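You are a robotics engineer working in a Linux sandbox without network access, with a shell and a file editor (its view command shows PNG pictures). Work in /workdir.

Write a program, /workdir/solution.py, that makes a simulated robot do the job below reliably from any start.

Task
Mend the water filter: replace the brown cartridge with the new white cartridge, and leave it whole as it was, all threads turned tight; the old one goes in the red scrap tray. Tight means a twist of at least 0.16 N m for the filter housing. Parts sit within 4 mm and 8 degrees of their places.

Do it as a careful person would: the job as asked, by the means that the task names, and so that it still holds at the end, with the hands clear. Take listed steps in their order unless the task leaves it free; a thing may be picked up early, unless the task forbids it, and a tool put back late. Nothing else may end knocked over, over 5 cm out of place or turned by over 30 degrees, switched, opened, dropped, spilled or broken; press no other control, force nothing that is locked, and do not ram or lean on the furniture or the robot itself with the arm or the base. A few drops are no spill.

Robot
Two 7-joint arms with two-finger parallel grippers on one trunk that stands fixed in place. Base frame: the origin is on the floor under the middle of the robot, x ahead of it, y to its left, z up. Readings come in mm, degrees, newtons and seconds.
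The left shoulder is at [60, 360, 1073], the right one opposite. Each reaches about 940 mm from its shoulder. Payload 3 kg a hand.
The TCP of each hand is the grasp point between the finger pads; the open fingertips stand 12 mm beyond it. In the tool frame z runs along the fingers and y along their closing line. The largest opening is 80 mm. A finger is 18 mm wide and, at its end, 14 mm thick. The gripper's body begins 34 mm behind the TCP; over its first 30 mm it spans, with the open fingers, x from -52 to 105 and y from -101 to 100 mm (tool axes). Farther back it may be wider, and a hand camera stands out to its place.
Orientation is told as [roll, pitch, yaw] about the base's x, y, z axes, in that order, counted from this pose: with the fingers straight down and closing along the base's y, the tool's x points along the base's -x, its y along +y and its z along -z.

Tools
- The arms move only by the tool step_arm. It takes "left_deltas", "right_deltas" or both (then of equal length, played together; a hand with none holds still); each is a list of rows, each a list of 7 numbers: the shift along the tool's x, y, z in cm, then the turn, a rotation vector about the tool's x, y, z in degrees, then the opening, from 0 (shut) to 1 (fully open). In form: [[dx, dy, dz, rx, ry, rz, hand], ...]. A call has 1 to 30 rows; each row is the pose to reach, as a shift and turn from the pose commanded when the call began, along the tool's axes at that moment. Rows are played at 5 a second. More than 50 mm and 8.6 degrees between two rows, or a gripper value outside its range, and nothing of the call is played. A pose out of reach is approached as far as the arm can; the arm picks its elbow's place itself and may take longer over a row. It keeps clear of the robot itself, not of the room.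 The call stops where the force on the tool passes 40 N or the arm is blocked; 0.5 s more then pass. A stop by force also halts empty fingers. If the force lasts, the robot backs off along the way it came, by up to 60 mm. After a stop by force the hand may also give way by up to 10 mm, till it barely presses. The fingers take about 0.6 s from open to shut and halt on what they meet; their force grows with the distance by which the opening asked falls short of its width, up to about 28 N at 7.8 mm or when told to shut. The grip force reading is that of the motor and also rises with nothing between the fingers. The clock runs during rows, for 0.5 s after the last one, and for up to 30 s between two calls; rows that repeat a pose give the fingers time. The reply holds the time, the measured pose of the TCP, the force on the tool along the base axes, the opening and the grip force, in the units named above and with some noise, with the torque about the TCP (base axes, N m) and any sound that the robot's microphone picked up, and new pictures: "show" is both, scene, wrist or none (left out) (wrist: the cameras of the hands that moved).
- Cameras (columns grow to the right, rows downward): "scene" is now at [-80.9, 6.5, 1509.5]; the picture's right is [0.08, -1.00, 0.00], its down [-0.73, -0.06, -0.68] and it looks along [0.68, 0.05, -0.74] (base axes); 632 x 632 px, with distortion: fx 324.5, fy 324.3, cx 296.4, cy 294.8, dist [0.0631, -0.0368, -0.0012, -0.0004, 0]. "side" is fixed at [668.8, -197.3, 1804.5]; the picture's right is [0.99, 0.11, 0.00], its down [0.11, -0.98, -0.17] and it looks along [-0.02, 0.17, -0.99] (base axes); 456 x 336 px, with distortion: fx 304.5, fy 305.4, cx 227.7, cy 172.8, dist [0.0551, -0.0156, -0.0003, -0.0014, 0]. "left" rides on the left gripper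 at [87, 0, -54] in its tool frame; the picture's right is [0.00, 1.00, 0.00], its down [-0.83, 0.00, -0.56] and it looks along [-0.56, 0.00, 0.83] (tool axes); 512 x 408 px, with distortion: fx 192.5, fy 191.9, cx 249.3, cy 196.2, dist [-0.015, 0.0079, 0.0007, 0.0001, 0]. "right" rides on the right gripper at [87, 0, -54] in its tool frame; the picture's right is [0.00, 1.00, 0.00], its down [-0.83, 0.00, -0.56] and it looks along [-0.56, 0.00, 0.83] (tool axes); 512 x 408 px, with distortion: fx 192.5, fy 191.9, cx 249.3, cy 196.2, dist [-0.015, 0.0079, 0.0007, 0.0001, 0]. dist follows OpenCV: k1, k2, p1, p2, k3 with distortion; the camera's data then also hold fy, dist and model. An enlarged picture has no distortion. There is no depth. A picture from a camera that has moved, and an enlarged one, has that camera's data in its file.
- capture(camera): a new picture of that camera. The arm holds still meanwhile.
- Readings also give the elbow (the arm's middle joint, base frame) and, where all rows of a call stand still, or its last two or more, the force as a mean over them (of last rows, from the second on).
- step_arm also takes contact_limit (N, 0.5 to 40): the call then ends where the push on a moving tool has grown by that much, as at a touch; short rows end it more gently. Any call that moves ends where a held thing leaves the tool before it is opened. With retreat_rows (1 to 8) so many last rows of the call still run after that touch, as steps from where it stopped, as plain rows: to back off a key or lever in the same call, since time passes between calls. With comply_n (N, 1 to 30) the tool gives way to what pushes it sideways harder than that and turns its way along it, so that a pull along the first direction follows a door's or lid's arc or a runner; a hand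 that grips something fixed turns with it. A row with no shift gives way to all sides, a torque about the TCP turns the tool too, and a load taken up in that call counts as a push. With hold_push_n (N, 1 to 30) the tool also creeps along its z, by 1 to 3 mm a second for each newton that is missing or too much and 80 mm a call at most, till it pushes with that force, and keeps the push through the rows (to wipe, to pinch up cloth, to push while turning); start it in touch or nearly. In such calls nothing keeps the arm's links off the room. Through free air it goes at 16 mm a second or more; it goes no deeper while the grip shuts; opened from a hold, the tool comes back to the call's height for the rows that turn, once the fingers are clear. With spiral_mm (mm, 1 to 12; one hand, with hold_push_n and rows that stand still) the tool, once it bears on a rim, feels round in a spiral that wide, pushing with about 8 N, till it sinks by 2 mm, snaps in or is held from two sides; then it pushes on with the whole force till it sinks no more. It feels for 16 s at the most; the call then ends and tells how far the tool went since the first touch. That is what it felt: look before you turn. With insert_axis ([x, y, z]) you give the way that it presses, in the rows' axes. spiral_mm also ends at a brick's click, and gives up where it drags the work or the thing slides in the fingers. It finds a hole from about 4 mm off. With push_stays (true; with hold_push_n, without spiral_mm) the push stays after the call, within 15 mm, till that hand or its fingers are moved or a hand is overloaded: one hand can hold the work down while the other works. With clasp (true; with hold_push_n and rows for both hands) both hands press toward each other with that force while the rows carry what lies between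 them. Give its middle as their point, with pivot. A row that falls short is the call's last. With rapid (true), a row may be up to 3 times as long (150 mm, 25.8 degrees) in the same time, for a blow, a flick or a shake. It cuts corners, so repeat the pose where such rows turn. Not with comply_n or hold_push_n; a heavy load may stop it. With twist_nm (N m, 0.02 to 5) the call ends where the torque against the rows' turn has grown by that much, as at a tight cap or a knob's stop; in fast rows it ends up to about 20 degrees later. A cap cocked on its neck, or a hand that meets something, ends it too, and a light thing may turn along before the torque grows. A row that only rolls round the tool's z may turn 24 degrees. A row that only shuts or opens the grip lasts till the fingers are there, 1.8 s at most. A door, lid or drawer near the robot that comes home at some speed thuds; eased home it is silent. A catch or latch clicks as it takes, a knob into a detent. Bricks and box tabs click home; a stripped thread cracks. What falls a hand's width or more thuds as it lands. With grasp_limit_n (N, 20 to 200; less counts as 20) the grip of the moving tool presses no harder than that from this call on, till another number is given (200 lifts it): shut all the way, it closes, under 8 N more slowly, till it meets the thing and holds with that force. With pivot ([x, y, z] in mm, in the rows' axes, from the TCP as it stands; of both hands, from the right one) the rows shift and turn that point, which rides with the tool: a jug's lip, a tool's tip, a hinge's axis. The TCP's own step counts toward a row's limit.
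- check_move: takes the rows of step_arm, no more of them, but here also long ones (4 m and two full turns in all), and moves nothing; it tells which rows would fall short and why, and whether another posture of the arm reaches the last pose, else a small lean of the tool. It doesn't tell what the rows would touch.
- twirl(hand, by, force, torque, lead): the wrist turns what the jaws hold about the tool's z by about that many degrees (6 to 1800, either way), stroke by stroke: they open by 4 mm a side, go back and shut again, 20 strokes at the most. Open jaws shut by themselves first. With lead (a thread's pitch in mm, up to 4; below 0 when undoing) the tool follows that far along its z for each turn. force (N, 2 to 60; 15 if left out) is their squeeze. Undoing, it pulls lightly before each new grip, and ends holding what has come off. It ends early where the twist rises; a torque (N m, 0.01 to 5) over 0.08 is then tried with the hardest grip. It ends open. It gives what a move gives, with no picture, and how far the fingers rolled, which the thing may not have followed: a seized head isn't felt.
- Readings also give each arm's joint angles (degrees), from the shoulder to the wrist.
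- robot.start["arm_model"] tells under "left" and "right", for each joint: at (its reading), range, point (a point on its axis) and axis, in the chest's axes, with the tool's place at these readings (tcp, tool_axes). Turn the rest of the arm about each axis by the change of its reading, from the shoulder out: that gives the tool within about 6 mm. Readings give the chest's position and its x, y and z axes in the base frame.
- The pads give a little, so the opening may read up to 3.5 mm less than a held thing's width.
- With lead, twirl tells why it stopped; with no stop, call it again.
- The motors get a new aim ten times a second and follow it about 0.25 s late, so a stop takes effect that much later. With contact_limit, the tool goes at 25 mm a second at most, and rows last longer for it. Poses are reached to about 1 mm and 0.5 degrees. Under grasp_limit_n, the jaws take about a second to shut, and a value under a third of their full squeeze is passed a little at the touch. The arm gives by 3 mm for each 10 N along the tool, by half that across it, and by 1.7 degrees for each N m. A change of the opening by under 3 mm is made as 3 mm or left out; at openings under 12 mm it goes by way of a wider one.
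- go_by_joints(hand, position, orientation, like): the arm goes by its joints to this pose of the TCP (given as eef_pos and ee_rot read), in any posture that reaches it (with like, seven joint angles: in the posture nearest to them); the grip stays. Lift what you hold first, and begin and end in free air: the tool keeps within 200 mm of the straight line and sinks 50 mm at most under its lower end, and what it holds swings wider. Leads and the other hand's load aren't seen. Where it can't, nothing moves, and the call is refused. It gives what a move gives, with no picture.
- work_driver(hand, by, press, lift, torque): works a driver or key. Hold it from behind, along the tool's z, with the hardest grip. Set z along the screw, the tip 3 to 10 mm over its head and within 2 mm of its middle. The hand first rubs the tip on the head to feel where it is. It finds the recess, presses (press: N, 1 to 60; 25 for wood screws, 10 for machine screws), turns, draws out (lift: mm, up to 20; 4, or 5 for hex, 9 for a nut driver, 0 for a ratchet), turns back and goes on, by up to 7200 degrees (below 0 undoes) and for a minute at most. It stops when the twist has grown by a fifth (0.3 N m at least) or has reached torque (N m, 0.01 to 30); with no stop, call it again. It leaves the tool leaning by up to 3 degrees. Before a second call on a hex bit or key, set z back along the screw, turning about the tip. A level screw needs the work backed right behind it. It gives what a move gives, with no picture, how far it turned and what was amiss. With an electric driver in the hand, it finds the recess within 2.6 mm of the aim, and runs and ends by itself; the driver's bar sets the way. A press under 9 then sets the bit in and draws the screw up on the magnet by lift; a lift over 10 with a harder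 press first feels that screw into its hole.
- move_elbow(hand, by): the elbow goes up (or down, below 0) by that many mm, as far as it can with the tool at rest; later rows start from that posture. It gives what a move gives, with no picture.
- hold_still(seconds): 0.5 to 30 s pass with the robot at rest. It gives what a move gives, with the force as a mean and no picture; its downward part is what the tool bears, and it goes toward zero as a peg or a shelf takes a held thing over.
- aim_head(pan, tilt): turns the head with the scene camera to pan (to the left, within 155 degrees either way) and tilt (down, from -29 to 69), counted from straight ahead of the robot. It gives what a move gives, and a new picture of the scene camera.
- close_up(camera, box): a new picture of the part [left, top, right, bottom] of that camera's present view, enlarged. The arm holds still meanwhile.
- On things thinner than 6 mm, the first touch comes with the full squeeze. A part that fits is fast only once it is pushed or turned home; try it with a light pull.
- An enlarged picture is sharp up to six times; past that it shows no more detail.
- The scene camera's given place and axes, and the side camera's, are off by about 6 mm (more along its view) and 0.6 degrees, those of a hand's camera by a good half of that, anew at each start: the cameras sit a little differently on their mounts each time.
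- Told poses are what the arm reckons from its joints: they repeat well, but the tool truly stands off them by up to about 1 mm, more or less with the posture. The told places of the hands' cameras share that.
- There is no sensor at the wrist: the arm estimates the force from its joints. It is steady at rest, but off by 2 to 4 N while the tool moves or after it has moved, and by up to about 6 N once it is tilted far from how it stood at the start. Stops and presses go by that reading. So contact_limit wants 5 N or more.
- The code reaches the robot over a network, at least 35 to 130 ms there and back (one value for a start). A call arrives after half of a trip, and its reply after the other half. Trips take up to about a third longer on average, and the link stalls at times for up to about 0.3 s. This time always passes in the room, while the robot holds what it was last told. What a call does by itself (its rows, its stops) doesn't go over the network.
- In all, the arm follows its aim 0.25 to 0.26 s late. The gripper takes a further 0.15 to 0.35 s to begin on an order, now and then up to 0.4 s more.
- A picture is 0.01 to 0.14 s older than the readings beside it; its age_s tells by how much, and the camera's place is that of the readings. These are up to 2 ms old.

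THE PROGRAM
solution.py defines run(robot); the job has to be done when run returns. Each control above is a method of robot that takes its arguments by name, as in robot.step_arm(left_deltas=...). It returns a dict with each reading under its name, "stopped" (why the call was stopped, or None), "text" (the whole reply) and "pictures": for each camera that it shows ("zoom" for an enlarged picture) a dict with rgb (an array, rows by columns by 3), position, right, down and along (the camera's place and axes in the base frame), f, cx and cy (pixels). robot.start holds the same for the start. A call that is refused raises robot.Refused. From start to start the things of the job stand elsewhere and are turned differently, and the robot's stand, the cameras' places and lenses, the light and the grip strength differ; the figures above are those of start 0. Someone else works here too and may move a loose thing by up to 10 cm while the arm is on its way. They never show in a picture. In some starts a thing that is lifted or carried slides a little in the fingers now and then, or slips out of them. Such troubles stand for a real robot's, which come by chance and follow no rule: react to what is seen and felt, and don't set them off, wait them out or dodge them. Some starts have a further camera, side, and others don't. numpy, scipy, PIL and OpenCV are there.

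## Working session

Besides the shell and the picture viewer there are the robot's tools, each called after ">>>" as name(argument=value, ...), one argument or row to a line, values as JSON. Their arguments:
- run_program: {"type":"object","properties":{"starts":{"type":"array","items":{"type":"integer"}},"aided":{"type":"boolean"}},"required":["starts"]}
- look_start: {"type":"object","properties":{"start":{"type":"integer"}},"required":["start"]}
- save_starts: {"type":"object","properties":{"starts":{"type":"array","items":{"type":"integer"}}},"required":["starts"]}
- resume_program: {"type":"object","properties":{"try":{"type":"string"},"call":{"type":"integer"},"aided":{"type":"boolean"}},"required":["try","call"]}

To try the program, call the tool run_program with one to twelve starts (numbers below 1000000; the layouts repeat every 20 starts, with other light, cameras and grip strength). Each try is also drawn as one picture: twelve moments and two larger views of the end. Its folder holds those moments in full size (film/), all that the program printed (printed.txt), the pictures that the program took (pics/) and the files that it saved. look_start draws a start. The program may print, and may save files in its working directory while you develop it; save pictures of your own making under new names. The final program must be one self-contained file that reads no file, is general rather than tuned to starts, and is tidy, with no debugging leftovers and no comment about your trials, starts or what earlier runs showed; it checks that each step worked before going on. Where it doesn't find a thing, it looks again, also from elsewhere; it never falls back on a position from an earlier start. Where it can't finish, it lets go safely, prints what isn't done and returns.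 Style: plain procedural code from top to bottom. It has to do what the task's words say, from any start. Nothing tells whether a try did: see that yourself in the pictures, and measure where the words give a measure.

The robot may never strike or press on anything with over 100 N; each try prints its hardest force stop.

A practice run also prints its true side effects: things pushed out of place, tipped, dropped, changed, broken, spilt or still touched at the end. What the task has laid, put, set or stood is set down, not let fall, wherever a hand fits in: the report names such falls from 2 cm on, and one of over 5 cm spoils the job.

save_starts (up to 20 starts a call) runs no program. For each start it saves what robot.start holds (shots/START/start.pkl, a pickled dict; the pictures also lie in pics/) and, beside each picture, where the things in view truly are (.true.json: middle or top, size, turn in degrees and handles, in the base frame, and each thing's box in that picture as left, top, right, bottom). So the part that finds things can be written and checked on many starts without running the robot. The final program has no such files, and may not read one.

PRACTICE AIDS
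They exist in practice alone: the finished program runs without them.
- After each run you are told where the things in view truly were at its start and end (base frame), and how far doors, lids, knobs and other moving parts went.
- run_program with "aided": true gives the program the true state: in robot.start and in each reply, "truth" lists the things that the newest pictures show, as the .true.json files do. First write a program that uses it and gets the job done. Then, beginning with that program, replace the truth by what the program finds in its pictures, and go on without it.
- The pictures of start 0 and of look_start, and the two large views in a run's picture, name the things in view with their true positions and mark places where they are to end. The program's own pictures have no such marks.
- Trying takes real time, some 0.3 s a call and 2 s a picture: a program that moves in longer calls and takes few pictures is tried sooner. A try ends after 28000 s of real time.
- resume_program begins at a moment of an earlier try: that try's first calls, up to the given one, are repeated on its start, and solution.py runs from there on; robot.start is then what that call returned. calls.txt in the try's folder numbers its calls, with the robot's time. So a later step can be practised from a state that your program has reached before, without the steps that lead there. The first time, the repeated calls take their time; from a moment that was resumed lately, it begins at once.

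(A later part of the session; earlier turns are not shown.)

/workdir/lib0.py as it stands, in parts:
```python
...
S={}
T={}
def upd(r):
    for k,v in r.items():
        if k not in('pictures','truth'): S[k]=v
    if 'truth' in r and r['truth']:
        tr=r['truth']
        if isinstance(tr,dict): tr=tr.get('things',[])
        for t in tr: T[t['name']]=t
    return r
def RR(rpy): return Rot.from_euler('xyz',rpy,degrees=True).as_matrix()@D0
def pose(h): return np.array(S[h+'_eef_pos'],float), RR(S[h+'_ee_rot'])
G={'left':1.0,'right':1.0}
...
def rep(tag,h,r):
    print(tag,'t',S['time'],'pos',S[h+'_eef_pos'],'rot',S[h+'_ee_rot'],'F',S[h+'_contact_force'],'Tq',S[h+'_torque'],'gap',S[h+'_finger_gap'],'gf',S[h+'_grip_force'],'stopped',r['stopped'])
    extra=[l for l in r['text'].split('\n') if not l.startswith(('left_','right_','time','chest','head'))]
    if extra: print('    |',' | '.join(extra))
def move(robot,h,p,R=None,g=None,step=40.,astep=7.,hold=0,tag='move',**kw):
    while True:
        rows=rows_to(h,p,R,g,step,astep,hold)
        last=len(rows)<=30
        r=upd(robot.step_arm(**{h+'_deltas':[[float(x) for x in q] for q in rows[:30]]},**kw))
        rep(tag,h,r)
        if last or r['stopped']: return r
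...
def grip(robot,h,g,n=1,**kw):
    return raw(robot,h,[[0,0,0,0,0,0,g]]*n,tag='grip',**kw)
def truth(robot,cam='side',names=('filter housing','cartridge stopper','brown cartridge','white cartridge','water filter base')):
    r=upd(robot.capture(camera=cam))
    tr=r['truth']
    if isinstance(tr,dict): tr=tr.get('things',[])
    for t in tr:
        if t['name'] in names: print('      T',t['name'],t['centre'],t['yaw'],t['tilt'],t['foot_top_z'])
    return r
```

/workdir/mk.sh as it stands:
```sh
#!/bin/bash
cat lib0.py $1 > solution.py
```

>>> resume_program(
  try="006_start0",
  call=101,
  aided=true,
)

```text
start 0: the program ran to its end; ended at 361 s after 39 calls; force stops 0; side effects: none; picture: runs/007_start0/film.png
truly, at the start (base frame, mm): water filter base middle [635.0, -18.0, 815.0], turned -76.0 degrees; white cartridge middle [686.0, 276.0, 811.0], turned -65.0 degrees; cartridge stopper middle [616.0, 23.0, 899.0], turned -76.0 degrees; filter housing middle [616.0, 23.0, 852.0], turned -76.0 degrees; brown cartridge middle [616.0, 23.0, 838.0], turned -76.0 degrees; filter scrap top [674.0, -308.0, 754.0], turned -71.0 degrees; teal tray middle [686.0, 276.0, 756.0], turned -65.0 degrees; red scrap tray middle [674.0, -308.0, 767.0], turned -71.0 degrees
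truly, at the end (base frame, mm): water filter base middle [629.0, -20.0, 815.0], turned -85.0 degrees; white cartridge middle [617.0, 24.0, 838.0], turned -73.0 degrees; cartridge stopper middle [617.0, 25.0, 899.0], turned -84.0 degrees; filter housing middle [617.0, 24.0, 852.0], turned 39.0 degrees; brown cartridge middle [673.0, -308.0, 811.0], turned -76.0 degrees; filter scrap top [674.0, -308.0, 754.0], turned -71.0 degrees; red scrap tray middle [674.0, -308.0, 767.0], turned -71.0 degrees; water filter leaflet middle [917.0, -222.0, 883.0], turned -87.0 degrees; teal tray middle [686.0, 276.0, 756.0], turned -65.0 degrees
 880.0]
      T white cartridge [616.0, 24.0, 838.0] -64.0 0 [781.0, 896.0]
      T cartridge stopper [616.0, 24.0, 899.0] -76.0 0 [884.0, 915.0]
      T filter housing [616.0, 23.0, 876.0] 45.0 0 [805.0, 946.0]
      T brown cartridge [673.0, -308.0, 811.0] -76.0 0 [754.0, 869.0]
move t 278.3 pos [615.6, 23.1, 915.6] rot [0.2, 0.2, -0.1] F [-1.5, -0.4, 0.3] Tq [0.12, -0.15, -0.01] gap 55.1 gf 28.1 stopped stopped in row 9 (left hand): the force on the tool changed by as much as was asked; the commanded pose now lies on the row's line, as far along as the tool got
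    | left joints allow a turn about the tool's z of: [270.0, -120.0] | stopped in row 9 (left hand): the force on the tool changed by as much as was asked; the commanded pose now lies on the row's line, as far along as the tool got
      T water filter base [635.0, -18.0, 815.0] -76.0 0 [750.0, 880.0]
      T white cartridge [616.0, 24.0, 838.0] -64.0 0 [781.0, 896.0]
      T cartridge stopper [616.0, 24.0, 899.0] -76.0 0 [884.0, 915.0]
      T filter housing [616.0, 23.0, 861.0] 45.0 0 [790.0, 931.0]
      T brown cartridge [673.0, -308.0, 811.0] -76.0 0 [754.0, 869.0]
twirl t 321.1 pos [615.3, 23.3, 909.6] rot [-0.6, 0.0, 179.6] F [0.3, -0.6, 0.9] Tq [0.04, -0.05, 0.17] gap 70.0 gf 0.0 stopped None
    | fingers rolled: 720.0 | strokes: 5
      T water filter base [635.0, -18.0, 815.0] -76.0 0 [750.0, 880.0]
      T white cartridge [616.0, 24.0, 838.0] -64.0 0 [781.0, 896.0]
      T cartridge stopper [616.0, 24.0, 899.0] -76.0 0 [884.0, 915.0]
      T filter housing [616.0, 23.0, 855.0] 44.0 0 [784.0, 925.0]
      T brown cartridge [673.0, -308.0, 811.0] -76.0 0 [754.0, 869.0]
twirl t 359.6 pos [616.1, 23.3, 907.1] rot [-0.3, 0.2, -129.0] F [0.5, -0.3, 0.1] Tq [0.12, 0.15, 0.25] gap 70.0 gf 0.1 stopped the twist at the wrist rose to the torque asked for
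    | fingers rolled: 356.0 | strokes: 4 | stopped: the twist at the wrist rose to the torque asked for
      T water filter base [629.0, -20.0, 815.0] -85.0 0 [750.0, 880.0]
      T white cartridge [617.0, 24.0, 838.0] -73.0 0 [781.0, 896.0]
      T cartridge stopper [617.0, 25.0, 899.0] -84.0 0 [884.0, 915.0]
      T filter housing [617.0, 24.0, 852.0] 39.0 0 [781.0, 922.0]
      T brown cartridge [673.0, -308.0, 811.0] -76.0 0 [754.0, 869.0]
move t 361.2 pos [615.7, 23.2, 999.6] rot [-0.3, 0.2, -129.0] F [-0.1, -0.1, -0.1] Tq [0.28, 0.08, 0.1] gap 79.9 gf 0.1 stopped None
    | left joints allow a turn about the tool's z of: [140.0, -220.0]
```

```bash
cd /workdir; grep -v -e 'joints allow' -e brown -e 'T water' runs/007_start0/printed.txt | cut -c1-170| sed -n 4,48p; cat runs/007_start0/calls.txt | tail -12
```

```text
move t 234.6 pos [685.7, 275.9, 858.8] rot [-0.2, 0.0, 0.0] F [-1.1, -0.5, 0.0] Tq [0.0, -0.07, 0.24] gap 79.9 gf 0.1 stopped None
grip t 236.5 pos [685.7, 275.9, 858.7] rot [-0.2, 0.0, 0.0] F [-1.2, -0.5, 0.2] Tq [-0.03, -0.09, 0.24] gap 41.2 gf 27.9 stopped None
move t 238.1 pos [686.0, 275.9, 959.1] rot [-0.2, 0.0, 0.1] F [-0.3, -0.3, -2.2] Tq [0.03, 0.17, 0.04] gap 41.2 gf 27.6 stopped None
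move t 240.9 pos [616.2, 22.8, 960.4] rot [0.2, 0.0, 0.1] F [-0.1, 0.4, -0.1] Tq [0.11, 0.08, 0.2] gap 41.2 gf 27.9 stopped None
move t 242.2 pos [616.4, 23.7, 919.5] rot [0.1, 0.0, 0.2] F [-1.2, -0.3, -0.3] Tq [0.13, -0.2, 0.31] gap 41.2 gf 27.7 stopped None
      T white cartridge [617.0, 24.0, 872.0] -64.0 0 [814.0, 930.0]
      T cartridge stopper [617.0, 24.0, 933.0] -76.0 0 [917.0, 949.0]
      T filter housing [847.0, 199.0, 820.0] 45.0 0 [750.0, 891.0]
raw t 244.1 pos [616.8, 23.6, 911.1] rot [0.1, 0.0, 0.2] F [-0.9, -0.5, 0.9] Tq [0.21, -0.01, 0.17] gap 41.2 gf 27.7 stopped None
      T white cartridge [617.0, 24.0, 864.0] -64.0 0 [806.0, 922.0]
      T cartridge stopper [617.0, 24.0, 925.0] -76.0 0 [910.0, 941.0]
raw t 246.1 pos [616.5, 23.0, 903.4] rot [0.1, 0.1, 0.2] F [0.1, -1.4, 0.1] Tq [0.03, 0.18, 0.28] gap 41.2 gf 27.8 stopped None
      T white cartridge [616.0, 23.0, 856.0] -64.0 0 [799.0, 914.0]
      T cartridge stopper [617.0, 23.0, 917.0] -76.0 0 [902.0, 933.0]
raw t 248.1 pos [616.3, 22.9, 895.8] rot [0.1, 0.0, 0.2] F [-0.6, -1.5, 0.0] Tq [0.06, -0.04, -0.01] gap 41.2 gf 28.6 stopped None
      T white cartridge [616.0, 23.0, 849.0] -64.0 0 [791.0, 906.0]
      T cartridge stopper [617.0, 23.0, 910.0] -76.0 0 [894.0, 925.0]
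raw t 250.0 pos [616.3, 22.8, 887.1] rot [0.1, 0.1, 0.2] F [-0.2, -0.4, -0.4] Tq [0.01, 0.15, 0.22] gap 41.2 gf 28.0 stopped None
      T white cartridge [616.0, 23.0, 840.0] -64.0 0 [783.0, 898.0]
      T cartridge stopper [617.0, 23.0, 901.0] -76.0 0 [886.0, 917.0]
raw t 251.7 pos [616.5, 23.0, 885.9] rot [0.1, 0.0, 0.2] F [-0.6, 0.4, 0.5] Tq [0.09, 0.02, 0.16] gap 41.2 gf 27.6 stopped stopped in row 4 (left hand): the force on the 
      T white cartridge [616.0, 23.0, 839.0] -64.0 0 [781.0, 896.0]
      T cartridge stopper [617.0, 23.0, 900.0] -76.0 0 [884.0, 915.0]
raw t 253.2 pos [616.5, 23.1, 885.9] rot [0.1, 0.1, 0.2] F [-0.9, -0.2, 0.8] Tq [0.17, -0.06, 0.21] gap 41.2 gf 28.2 stopped stopped in row 4 (left hand): the force on th
      T white cartridge [616.0, 23.0, 839.0] -64.0 0 [781.0, 896.0]
      T cartridge stopper [617.0, 23.0, 900.0] -76.0 0 [884.0, 915.0]
grip t 254.8 pos [616.5, 23.1, 885.9] rot [0.1, 0.1, 0.1] F [-0.9, -0.2, 0.7] Tq [0.17, -0.06, 0.21] gap 79.9 gf 0.1 stopped None
move t 256.4 pos [615.6, 23.9, 1000.1] rot [0.1, 0.1, 0.2] F [-1.2, -1.7, -0.1] Tq [0.29, 0.06, 0.14] gap 79.9 gf 0.0 stopped None
move t 258.5 pos [788.6, 197.4, 949.3] rot [-0.4, 0.0, 0.0] F [-1.7, -1.2, 0.6] Tq [0.24, -0.12, 0.09] gap 79.9 gf 0.1 stopped None
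move t 259.8 pos [846.4, 199.1, 919.2] rot [0.1, 0.0, -0.6] F [-0.2, -0.3, -1.0] Tq [0.05, 0.06, 0.27] gap 79.9 gf 0.0 stopped None
move t 261.0 pos [847.5, 199.0, 875.1] rot [0.1, 0.0, 0.4] F [-0.3, -1.4, 1.3] Tq [0.02, 0.02, 0.18] gap 79.9 gf 0.0 stopped None
grip t 263.0 pos [847.5, 198.9, 875.0] rot [0.2, 0.0, 0.4] F [0.1, -1.6, 1.6] Tq [0.15, 0.08, 0.06] gap 55.1 gf 27.9 stopped None
move t 264.0 pos [836.7, 199.1, 900.2] rot [-0.2, 0.1, -0.1] F [0.2, -0.4, -1.4] Tq [-0.18, 0.17, 0.07] gap 55.1 gf 28.1 stopped None
move t 266.2 pos [766.6, 158.1, 1058.5] rot [0.3, 0.1, -0.1] F [-0.1, -1.3, -1.3] Tq [0.29, 0.03, 0.14] gap 55.1 gf 28.2 stopped None
move t 268.7 pos [616.0, 23.6, 1060.2] rot [-0.2, -0.2, 0.0] F [-0.3, 0.1, -0.4] Tq [0.05, 0.03, 0.1] gap 55.1 gf 27.6 stopped None
move t 269.5 pos [615.9, 22.5, 1060.0] rot [-0.2, -0.2, -0.1] F [-0.9, 0.2, -0.5] Tq [0.02, -0.04, 0.19] gap 55.1 gf 27.9 stopped None
      T white cartridge [616.0, 24.0, 838.0] -64.0 0 [781.0, 896.0]
      T cartridge stopper [616.0, 24.0, 899.0] -76.0 0 [884.0, 915.0]
      T filter housing [616.0, 22.0, 1005.0] 45.0 1 [934.0, 1076.0]
move t 275.7 pos [616.5, 23.3, 930.3] rot [0.2, -0.2, 0.0] F [-1.1, -0.9, 0.3] Tq [0.05, -0.04, 0.16] gap 55.1 gf 28.3 stopped None
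      T white cartridge [616.0, 24.0, 838.0] -64.0 0 [781.0, 896.0]
      T cartridge stopper [616.0, 24.0, 899.0] -76.0 0 [884.0, 915.0]
      T filter housing [616.0, 23.0, 876.0] 45.0 0 [805.0, 946.0]
move t 278.3 pos [615.6, 23.1, 915.6] rot [0.2, 0.2, -0.1] F [-1.5, -0.4, 0.3] Tq [0.12, -0.15, -0.01] gap 55.1 gf 28.1 stopped stopped in row 9 (left hand): the force on
      T white cartridge [616.0, 24.0, 838.0] -64.0 0 [781.0, 896.0]
129 268.7 s step_arm
130 269.5 s step_arm
131 269.6 s capture
132 275.7 s step_arm
133 275.8 s capture
134 278.3 s step_arm
135 278.4 s capture
136 321.1 s twirl
137 321.2 s capture
138 359.6 s twirl
139 359.7 s capture
140 361.2 s step_arm
```

View /workdir/runs/007_start0/film.png

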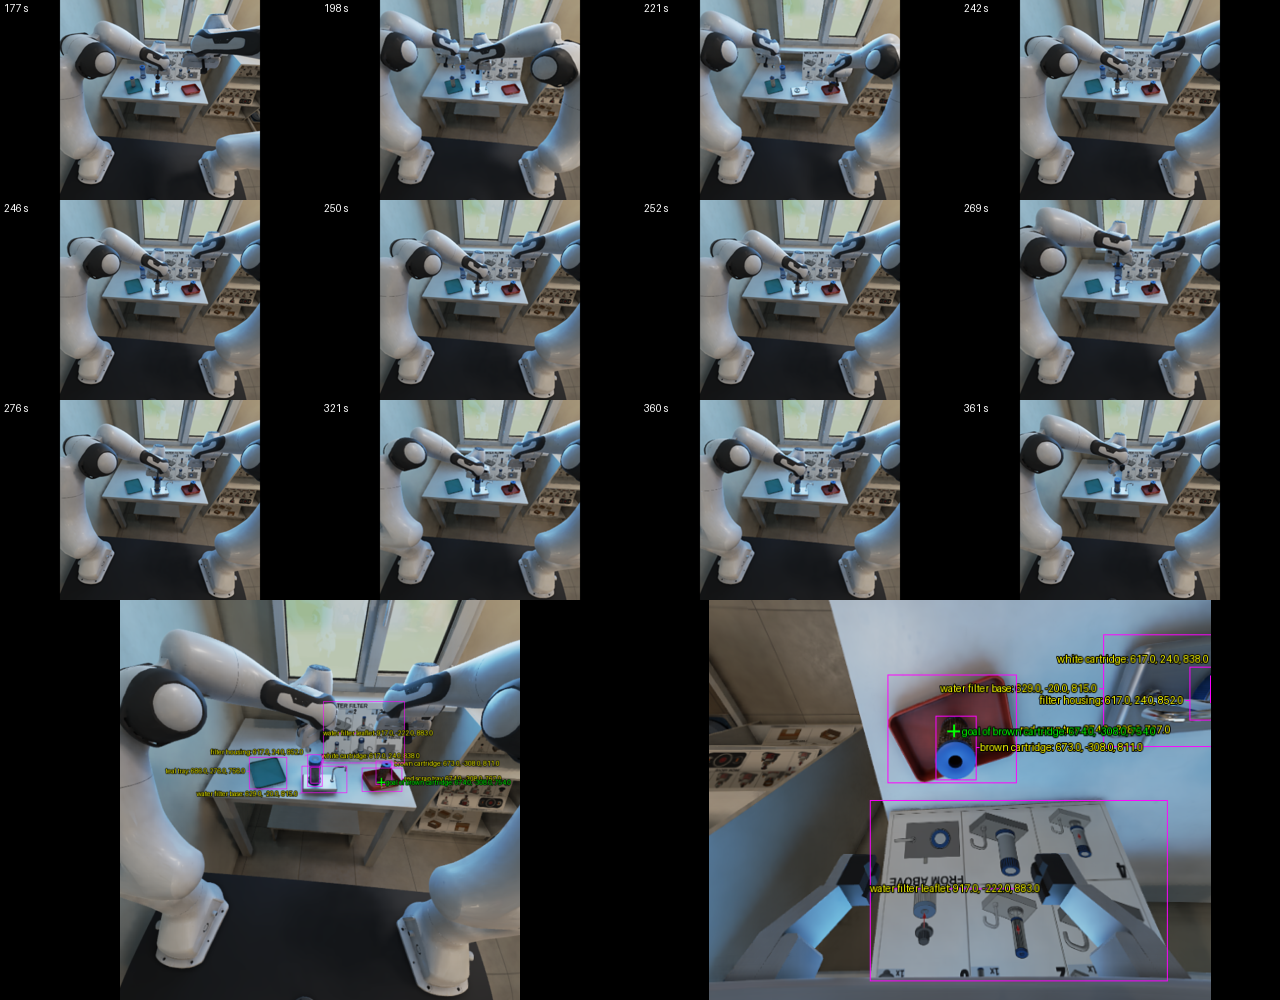

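```bash
cd /workdir; cat > e6.py <<'E'
def tq(robot,h,n=6):
    v=[]
    for i in range(n):
        upd(robot.hold_still(seconds=0.5)); v.append(S[h+'_torque'])
    v=np.array(v); return v
def run(robot):
    upd(robot.start)
    h='left'; G[h]=0
    r=upd(robot.twirl(hand=h,by=280,force=25,lead=3,torque=0.3)); rep('twirl',h,r)
    truth(robot,'scene',names=('filter housing','water filter base'))
    p,R=pose(h)
    move(robot,h,p,RR([0,0,60]),g=1)
    move(robot,h,[616,23,905],RR([0,0,60]),g=1)
    print(tq(robot,h)[:,2])
    r=upd(robot.hold_still(seconds=3)); print(r['text'])
    grip(robot,h,0,n=2,grasp_limit_n=200)
    print(tq(robot,h)[:,2])
    for k in range(24):
        a=12 if k<4 else 3
        r=upd(robot.step_arm(left_deltas=[[0,0,0.3*a/360*i/2,0,0,a*i/2,0] for i in range(1,3)]))
        v=tq(robot,h)
        r=upd(robot.capture(camera='scene'))
        print(k,S[h+'_ee_rot'],S[h+'_eef_pos'],S[h+'_contact_force'],'Tz %.3f +- %.3f'%(v[:,2].mean(),v[:,2].std()),'housing',T['filter housing']['yaw'],T['filter housing']['foot_top_z'],'base',T['water filter base']['yaw'],T['water filter base']['centre'])
E
./mk.sh e6.py
```

```text
(no output)
```

>>> resume_program(
  try="007_start0",
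  call=137,
  aided=true,
)

```text
start 0: the program ran to its end; ended at 563 s after 210 calls; force stops 0; side effects: filter housing is still touched; picture: runs/008_start0/film.png
truly, at the start (base frame, mm): water filter base middle [635.0, -18.0, 815.0], turned -76.0 degrees; white cartridge middle [686.0, 276.0, 811.0], turned -65.0 degrees; cartridge stopper middle [616.0, 23.0, 899.0], turned -76.0 degrees; filter housing middle [616.0, 23.0, 852.0], turned -76.0 degrees; brown cartridge middle [616.0, 23.0, 838.0], turned -76.0 degrees; filter scrap top [674.0, -308.0, 754.0], turned -71.0 degrees; teal tray middle [686.0, 276.0, 756.0], turned -65.0 degrees; red scrap tray middle [674.0, -308.0, 767.0], turned -71.0 degrees
truly, at the end (base frame, mm): water filter base middle [619.0, -23.0, 815.0], turned -97.0 degrees; white cartridge middle [616.0, 23.0, 838.0], turned -86.0 degrees; cartridge stopper middle [616.0, 23.0, 899.0], turned -97.0 degrees; filter housing middle [616.0, 22.0, 852.0], turned 22.0 degrees; brown cartridge middle [673.0, -308.0, 811.0], turned -76.0 degrees; filter scrap top [674.0, -308.0, 754.0], turned -71.0 degrees; red scrap tray middle [674.0, -308.0, 767.0], turned -71.0 degrees; water filter leaflet middle [917.0, -222.0, 883.0], turned -87.0 degrees; teal tray middle [686.0, 276.0, 756.0], turned -65.0 degrees
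17.0, 815.0]
6 [-0.1, 0.1, 2.9] [614.9, 23.3, 904.2] [-4.6, 2.7, 0.8] Tz 0.175 +- 0.008 housing 70.0 [782.0, 923.0] base -76.0 [635.0, -17.0, 815.0]
7 [-0.1, 0.2, -0.3] [615.0, 23.4, 904.1] [-4.1, 2.9, 2.0] Tz 0.145 +- 0.013 housing 66.0 [782.0, 923.0] base -76.0 [635.0, -18.0, 815.0]
8 [-0.1, 0.2, -3.2] [615.0, 23.4, 904.1] [-4.8, 1.8, 0.2] Tz 0.310 +- 0.019 housing 64.0 [782.0, 923.0] base -76.0 [635.0, -18.0, 815.0]
9 [-0.1, 0.2, -6.0] [615.1, 23.4, 904.1] [-4.5, 2.0, 2.0] Tz 0.363 +- 0.018 housing 61.0 [782.0, 923.0] base -76.0 [635.0, -18.0, 815.0]
10 [-0.1, 0.2, -9.0] [615.2, 23.4, 904.0] [-4.3, 1.1, 1.4] Tz 0.462 +- 0.019 housing 58.0 [781.0, 923.0] base -76.0 [635.0, -18.0, 815.0]
11 [0.0, 0.1, -11.9] [615.3, 23.4, 904.0] [-3.5, 1.6, 2.2] Tz 0.350 +- 0.024 housing 55.0 [781.0, 923.0] base -76.0 [635.0, -18.0, 815.0]
12 [0.0, 0.2, -14.9] [615.4, 23.4, 904.0] [-3.7, 2.4, 1.6] Tz 0.317 +- 0.016 housing 52.0 [781.0, 922.0] base -76.0 [635.0, -18.0, 815.0]
13 [0.0, 0.2, -17.7] [615.5, 23.2, 903.8] [-3.8, 2.1, 1.2] Tz 0.253 +- 0.025 housing 50.0 [781.0, 922.0] base -76.0 [635.0, -18.0, 815.0]
14 [0.0, 0.2, -20.9] [615.5, 23.2, 903.8] [-1.2, 0.9, 0.6] Tz 0.363 +- 0.022 housing 47.0 [781.0, 922.0] base -76.0 [635.0, -18.0, 815.0]
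15 [0.0, 0.2, -23.7] [615.5, 23.2, 903.8] [-2.4, 1.9, 0.6] Tz 0.332 +- 0.009 housing 44.0 [781.0, 922.0] base -76.0 [635.0, -18.0, 815.0]
16 [0.0, 0.1, -26.2] [616.3, 22.6, 903.8] [1.5, 0.4, 0.3] Tz 0.802 +- 0.023 housing 42.0 [781.0, 922.0] base -78.0 [634.0, -19.0, 815.0]
17 [0.0, 0.0, -29.6] [616.0, 21.6, 903.7] [-0.6, -2.5, 0.5] Tz 0.587 +- 0.017 housing 39.0 [781.0, 922.0] base -81.0 [632.0, -21.0, 815.0]
18 [0.0, 0.0, -32.1] [615.5, 22.8, 903.8] [-0.6, -1.0, -1.1] Tz 0.777 +- 0.026 housing 36.0 [781.0, 922.0] base -83.0 [629.0, -20.0, 815.0]
19 [0.0, 0.1, -35.1] [615.8, 22.8, 903.8] [0.0, -0.2, 0.0] Tz 0.753 +- 0.024 housing 34.0 [781.0, 922.0] base -86.0 [627.0, -21.0, 815.0]
20 [0.0, 0.2, -38.2] [615.8, 22.7, 903.8] [0.3, -0.3, -0.5] Tz 0.653 +- 0.024 housing 31.0 [781.0, 922.0] base -89.0 [625.0, -22.0, 815.0]
21 [0.0, 0.0, -41.5] [615.5, 22.5, 903.8] [-1.5, -1.0, -1.3] Tz 0.465 +- 0.021 housing 28.0 [781.0, 922.0] base -92.0 [622.0, -22.0, 815.0]
22 [0.0, 0.0, -44.1] [615.9, 22.7, 903.8] [-1.0, -0.4, -0.5] Tz 0.622 +- 0.020 housing 25.0 [781.0, 922.0] base -94.0 [621.0, -22.0, 815.0]
23 [0.0, 0.0, -47.3] [615.9, 22.4, 903.8] [-0.9, -1.1, 0.0] Tz 0.678 +- 0.016 housing 22.0 [781.0, 922.0] base -97.0 [619.0, -23.0, 815.0]
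```

```bash
cd /workdir; grep -v -e 'joints allow' runs/008_start0/printed.txt | cut -c1-190| head -42 | grep -v -e right_ -e chest -e elbow
```

```text
twirl t 349.4 pos [615.0, 23.3, 907.5] rot [0.1, 0.8, -100.3] F [-1.1, 0.1, 0.0] Tq [0.16, 0.07, 0.12] gap 70.0 gf 0.0 stopped None
    | fingers rolled: 280.0 | strokes: 3
      T water filter base [634.0, -17.0, 815.0] -76.0 0 [750.0, 880.0]
      T filter housing [615.0, 24.0, 853.0] 124.0 0 [782.0, 923.0]
move t 354.8 pos [614.9, 23.5, 907.7] rot [0.4, -0.1, 60.4] F [-1.9, -0.3, 0.8] Tq [0.2, -0.19, 0.26] gap 79.9 gf 0.1 stopped None
move t 355.6 pos [615.7, 22.5, 904.5] rot [-0.4, 0.0, 59.7] F [-0.7, 0.1, 0.9] Tq [0.13, -0.01, 0.47] gap 79.9 gf 0.1 stopped None
[0.47 0.47 0.48 0.48 0.47 0.47]
time: 365.9
left_eef_pos: [615.6, 22.7, 904.6]
left_ee_rot: [-0.3, 0.0, 59.7]
left_contact_force: [-0.7, 0.2, 0.9]
left_mean force: [-0.73, 0.17, 1.0]
left_torque: [0.13, -0.01, 0.47]
left_finger_gap: 79.9
left_grip_force: 0.1
left_joint angles: [35.3, 28.5, -4.5, 104.3, 3.0, 46.9, 89.1]
head pan, tilt: [4.5, 47.3]
grip t 367.9 pos [614.7, 22.9, 904.7] rot [-0.2, 0.0, 59.6] F [-3.7, 0.3, 1.0] Tq [0.18, 0.01, 0.37] gap 55.1 gf 27.9 stopped None
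[0.38 0.38 0.37 0.35 0.35 0.36]
0 [-0.2, 0.1, 47.6] [614.7, 23.0, 904.6] [-4.3, 0.7, 0.9] Tz 0.150 +- 0.017 housing 114.0 [782.0, 923.0] base -76.0 [634.0, -17.0, 815.0]
1 [-0.2, 0.1, 35.7] [614.6, 23.1, 904.5] [-4.4, 1.7, 1.2] Tz 0.080 +- 0.008 housing 102.0 [782.0, 923.0] base -76.0 [634.0, -17.0, 815.0]
2 [-0.2, 0.2, 23.7] [614.7, 23.2, 904.4] [-4.8, 4.2, 1.4] Tz 0.232 +- 0.013 housing 90.0 [782.0, 923.0] base -76.0 [634.0, -17.0, 815.0]
3 [-0.2, 0.3, 11.8] [614.7, 23.3, 904.2] [-4.1, 3.5, 1.9] Tz 0.117 +- 0.011 housing 78.0 [782.0, 923.0] base -76.0 [634.0, -17.0, 815.0]
4 [-0.1, 0.0, 8.8] [614.8, 23.3, 904.2] [-4.8, 4.2, 1.5] Tz -0.002 +- 0.009 housing 75.0 [782.0, 923.0] base -76.0 [634.0, -17.0, 815.0]
5 [-0.1, 0.1, 5.7] [614.9, 23.3, 904.2] [-4.8, 3.3, 1.3] Tz 0.122 +- 0.018 housing 72.0 [782.0, 923.0] base -76.0 [635.0, -17.0, 815.0]
6 [-0.1, 0.1, 2.9] [614.9, 23.3, 904.2] [-4.6, 2.7, 0.8] Tz 0.175 +- 0.008 housing 70.0 [782.0, 923.0] base -76.0 [635.0, -17.0, 815.0]
7 [-0.1, 0.2, -0.3] [615.0, 23.4, 904.1] [-4.1, 2.9, 2.0] Tz 0.145 +- 0.013 housing 66.0 [782.0, 923.0] base -76.0 [635.0, -18.0, 815.0]
8 [-0.1, 0.2, -3.2] [615.0, 23.4, 904.1] [-4.8, 1.8, 0.2] Tz 0.310 +- 0.019 housing 64.0 [782.0, 923.0] base -76.0 [635.0, -18.0, 815.0]
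9 [-0.1, 0.2, -6.0] [615.1, 23.4, 904.1] [-4.5, 2.0, 2.0] Tz 0.363 +- 0.018 housing 61.0 [782.0, 923.0] base -76.0 [635.0, -18.0, 815.0]
10 [-0.1, 0.2, -9.0] [615.2, 23.4, 904.0] [-4.3, 1.1, 1.4] Tz 0.462 +- 0.019 housing 58.0 [781.0, 923.0] base -76.0 [635.0, -18.0, 815.0]
```

```bash
cd /workdir; cat > rect.py <<'E'
import pickle, json, glob, numpy as np, cv2
def project(pic,P):
    d=P-np.array(pic['position']); z=d@np.array(pic['along']); x=d@np.array(pic['right'])/z; y=d@np.array(pic['down'])/z
    if 'dist' in pic:
        k1,k2,p1,p2,k3=pic['dist']; r2=x*x+y*y; s=1+k1*r2+k2*r2**2+k3*r2**3
        x,y=x*s+2*p1*x*y+p2*(r2+2*x*x), y*s+p1*(r2+2*y*y)+2*p2*x*y
    return np.stack([pic['cx']+pic['f']*x,pic['cy']+pic.get('fy',pic['f'])*y],-1)
if __name__=='__main__':
  out=[]
  for s in range(20):
    d=pickle.load(open(f'shots/{s}/start.pkl','rb')); pic=d['pictures']['scene']
    xs=np.arange(1150,250,-3.); ys=np.arange(700,-500,-3.)
    X,Y=np.meshgrid(xs,ys,indexing='ij'); P=np.stack([X,Y,X*0+750],-1)
    uv=project(pic,P).astype(np.float32)
    im=cv2.remap(pic['rgb'],uv[...,0],uv[...,1],cv2.INTER_LINEAR)
    cv2.circle(im,(int((700-360)/3),int((1150-60)/3)),int(770/3),(255,255,0),1)
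    cv2.circle(im,(int((700+360)/3),int((1150-60)/3)),int(770/3),(255,0,255),1)
    cv2.putText(im,str(s),(3,15),0,0.5,(0,255,0))
    out.append(im)
  W=np.vstack([np.hstack(out[i*4:i*4+4]) for i in range(5)])
  cv2.imwrite('/tmp/m.png',W[...,::-1])
E
python3 rect.py
```

```text
(no output)
```

View /tmp/m.png

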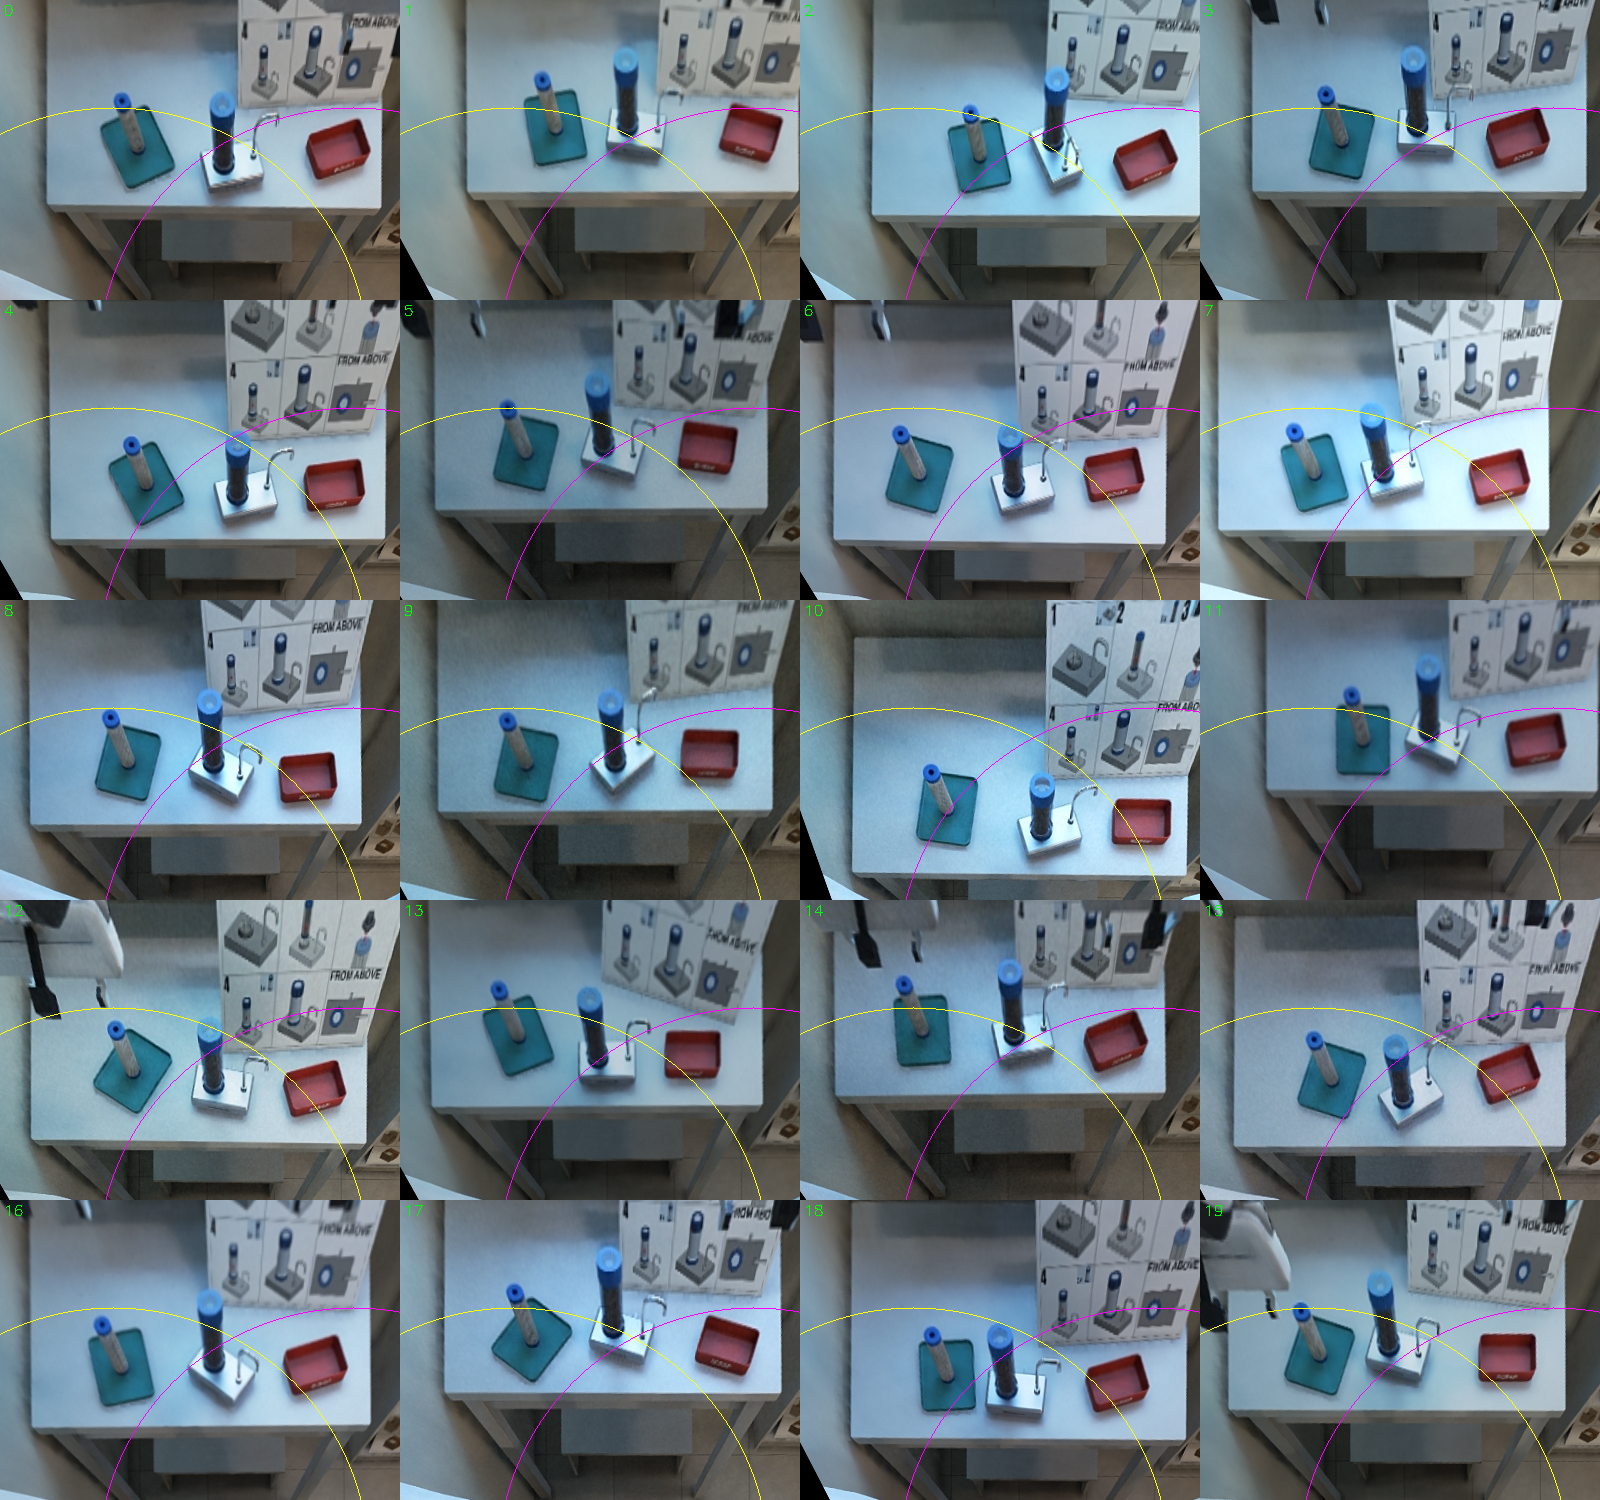

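```bash
cd /workdir; cat > e7.py <<'E'
NAMES=('filter housing','cartridge stopper','brown cartridge','white cartridge','water filter base','red scrap tray','teal tray')
LAST={}
def tr(robot,h,tag,held=None):
    for cam in (h,):
        r=upd(robot.capture(camera=cam))
    p,R=pose(h)
    s=''
    for t in r['truth']:
        n=t['name']
        if n not in NAMES: continue
        c=np.array(t['centre'])
        if n==held: s+=' HELD rel %s tilt %s'%(np.round(R.T@(c-p),1),t['tilt'])
        elif n in LAST and np.linalg.norm(c-LAST[n])>2.5: s+=' MOVED %s %s->%s tilt %s'%(n,LAST[n],c,t['tilt'])
        LAST[n]=c
    print('##',tag,'t',S['time'],'gap',S[h+'_finger_gap'],s)
def rep(tag,h,r):
    if r['stopped'] or 'sound' in r['text']: print('   ',tag,S['time'],S[h+'_eef_pos'],[l[:100] for l in r['text'].split('\n') if l.startswith(('stopped','sound')) or 'sound' in l])
def C(n): return np.array(T[n]['centre'])
def rectdist(p,t,sz=None,off=(0,0)):
    a=np.radians(t['yaw']); d=p-np.array(t['centre'][:2]); u=abs(d[0]*np.cos(a)+d[1]*np.sin(a))-t['size'][0]/2; v=abs(-d[0]*np.sin(a)+d[1]*np.cos(a))-t['size'][1]/2
    return np.hypot(max(u,0),max(v,0))
def xy(c,z): return [c[0],c[1],z]
def run(robot):
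    t0=time.time()
    upd(robot.start); V=RR([0,0,0])
    for n in T:
        if 'centre' in T[n]: LAST[n]=C(n)
    h='left'
    move(robot,'right',[450,-380,1100],V)
    upd(robot.capture(camera='scene'))
    c=C('filter housing')
    move(robot,h,xy(c,1000),V); tr(robot,h,'above housing'); c=C('filter housing')
    for yaw in (-60,60,0):
        move(robot,h,xy(c,965),RR([0,0,yaw])); robot.close_up(camera=h,box=[160,140,340,284])
    tr(robot,h,'above housing'); c=C('filter housing')
    move(robot,h,xy(c,903),V,step=20)
    for k in range(3):
        r=upd(robot.twirl(hand=h,by=-1440,force=25,lead=-3)); rep('twirl',h,r)
        if r['stopped']: break
    G[h]=0; tr(robot,h,'off','filter housing')
    p,R=pose(h); move(robot,h,xy(p,1050),None,step=20); tr(robot,h,'lifted','filter housing')
    teal=T.get('teal tray') or dict(centre=C('white cartridge'),yaw=T['white cartridge']['yaw'],size=[160,200])
    w=C('white cartridge'); best=None
    for x in range(int(min(c[0],w[0]))-70,900,10):
        for y in range(int(c[1]),int(w[1])+160,10):
            q=np.array([x,y],float)
            if np.hypot(x-60,y-360)>765: continue
            m=min(rectdist(q,teal)-31+10,rectdist(q,T['water filter base'])-31,np.linalg.norm(q-c[:2])-120,np.linalg.norm(q-w[:2])-120, 35)-0.03*np.linalg.norm(q-c[:2])
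            if best is None or m>best[0]: best=(m,q)
    park=best[1]; print('park',best)
    move(robot,h,xy(park,1050),V); tr(robot,h,'over park','filter housing')
    move(robot,h,xy(park,890),V,step=25); tr(robot,h,'low park','filter housing')
    if S[h+'_finger_gap']<40: return
    move(robot,h,xy(park,860),V,step=3,contact_limit=6)
    grip(robot,h,1,n=2); move(robot,h,xy(park,980),V,step=25); tr(robot,h,'parked')
    move(robot,h,xy(c,970),V,g=0.5); tr(robot,h,'above stopper'); c=C('brown cartridge'); robot.close_up(camera=h,box=[160,140,340,284])
    move(robot,h,xy(c,914),V,step=15); grip(robot,h,0,n=2,grasp_limit_n=200); tr(robot,h,'stopper gripped','cartridge stopper')
    move(robot,h,xy(c,960),V,step=10); tr(robot,h,'stopper lifted','cartridge stopper')
    w=C('white cartridge')
    move(robot,h,xy(w,950),V); tr(robot,h,'stopper over white','cartridge stopper'); w=C('white cartridge')
    move(robot,h,xy(w,950),V);
    move(robot,h,xy(w,912),V,step=15); tr(robot,h,'stopper near white','cartridge stopper'); robot.close_up(camera=h,box=[170,200,330,328])
    if S[h+'_finger_gap']<10: return
    move(robot,h,xy(w,880),V,step=3,contact_limit=6); grip(robot,h,1,n=2)
    move(robot,h,xy(w,960),V,step=25); tr(robot,h,'stopper in')
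    move(robot,h,[w[0]-80,w[1]+30,1000],V)
    h='right'
    move(robot,h,xy(c,1100) if 0 else [c[0]-50,c[1]-50,1030],V); move(robot,h,xy(c,960),V); tr(robot,h,'above brown'); robot.close_up(camera=h,box=[160,140,340,284]); c=C('brown cartridge')
    move(robot,h,xy(c,880),V,step=20); grip(robot,h,0,n=2); tr(robot,h,'brown gripped','brown cartridge')
    move(robot,h,xy(c,995),V,step=15); tr(robot,h,'brown lifted','brown cartridge')
    red=C('red scrap tray')
    move(robot,h,xy(red,995),V); tr(robot,h,'brown over red','brown cartridge'); red=C('red scrap tray')
    move(robot,h,xy(red,995),V)
    move(robot,h,xy(red,868),V,step=25); tr(robot,h,'brown low','brown cartridge')
    move(robot,h,xy(red,835),V,step=3,contact_limit=6); grip(robot,h,1,n=2)
    move(robot,h,xy(red,1000),V,step=25); move(robot,h,[450,-380,1100],V); tr(robot,h,'brown in')
    h='left'
    move(robot,h,xy(w,950),V); tr(robot,h,'above white'); w=C('white cartridge'); robot.close_up(camera=h,box=[160,140,340,284])
    move(robot,h,xy(w,950),V)
    move(robot,h,xy(w,860),V,step=20); grip(robot,h,0,n=2); tr(robot,h,'white gripped','white cartridge')
    move(robot,h,xy(w,930),V,step=20); tr(robot,h,'white lifted','white cartridge')
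    move(robot,h,xy(c,930),V); tr(robot,h,'white over base','white cartridge'); robot.close_up(camera=h,box=[170,100,330,228])
    if S[h+'_finger_gap']<30: return
    move(robot,h,xy(c,875),V,step=3,contact_limit=6); grip(robot,h,1,n=2)
    move(robot,h,xy(c,980),V,step=25); tr(robot,h,'white in')
    move(robot,h,xy(park,960),V); tr(robot,h,'above housing'); park=C('filter housing'); robot.close_up(camera=h,box=[160,140,340,284])
    move(robot,h,xy(park,960),V)
    move(robot,h,xy(park,872),V,step=20); grip(robot,h,0,n=2); tr(robot,h,'housing gripped','filter housing')
    move(robot,h,xy(park,1050),V,step=25); tr(robot,h,'housing lifted','filter housing')
    move(robot,h,xy(c,1050),V); move(robot,h,xy(c,1050),V); tr(robot,h,'housing over','filter housing'); robot.close_up(camera=h,box=[170,80,330,208])
    if S[h+'_finger_gap']<40: return
    move(robot,h,xy(c,930),V,step=5,contact_limit=8); tr(robot,h,'housing low','filter housing'); robot.close_up(camera=h,box=[170,80,330,208])
    move(robot,h,xy(c,900),V,step=2,contact_limit=8); tr(robot,h,'housing on','filter housing')
    r=upd(robot.twirl(hand=h,by=1200,force=25,lead=3,torque=0.3)); rep('twirl',h,r); print(r['text'].split('\n')[-3:])
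    move(robot,h,xy(c,1000),None,g=1,step=25); tr(robot,h,'end')
    print('wall',time.time()-t0)
E
./mk.sh e7.py
```

```text
(no output)
```

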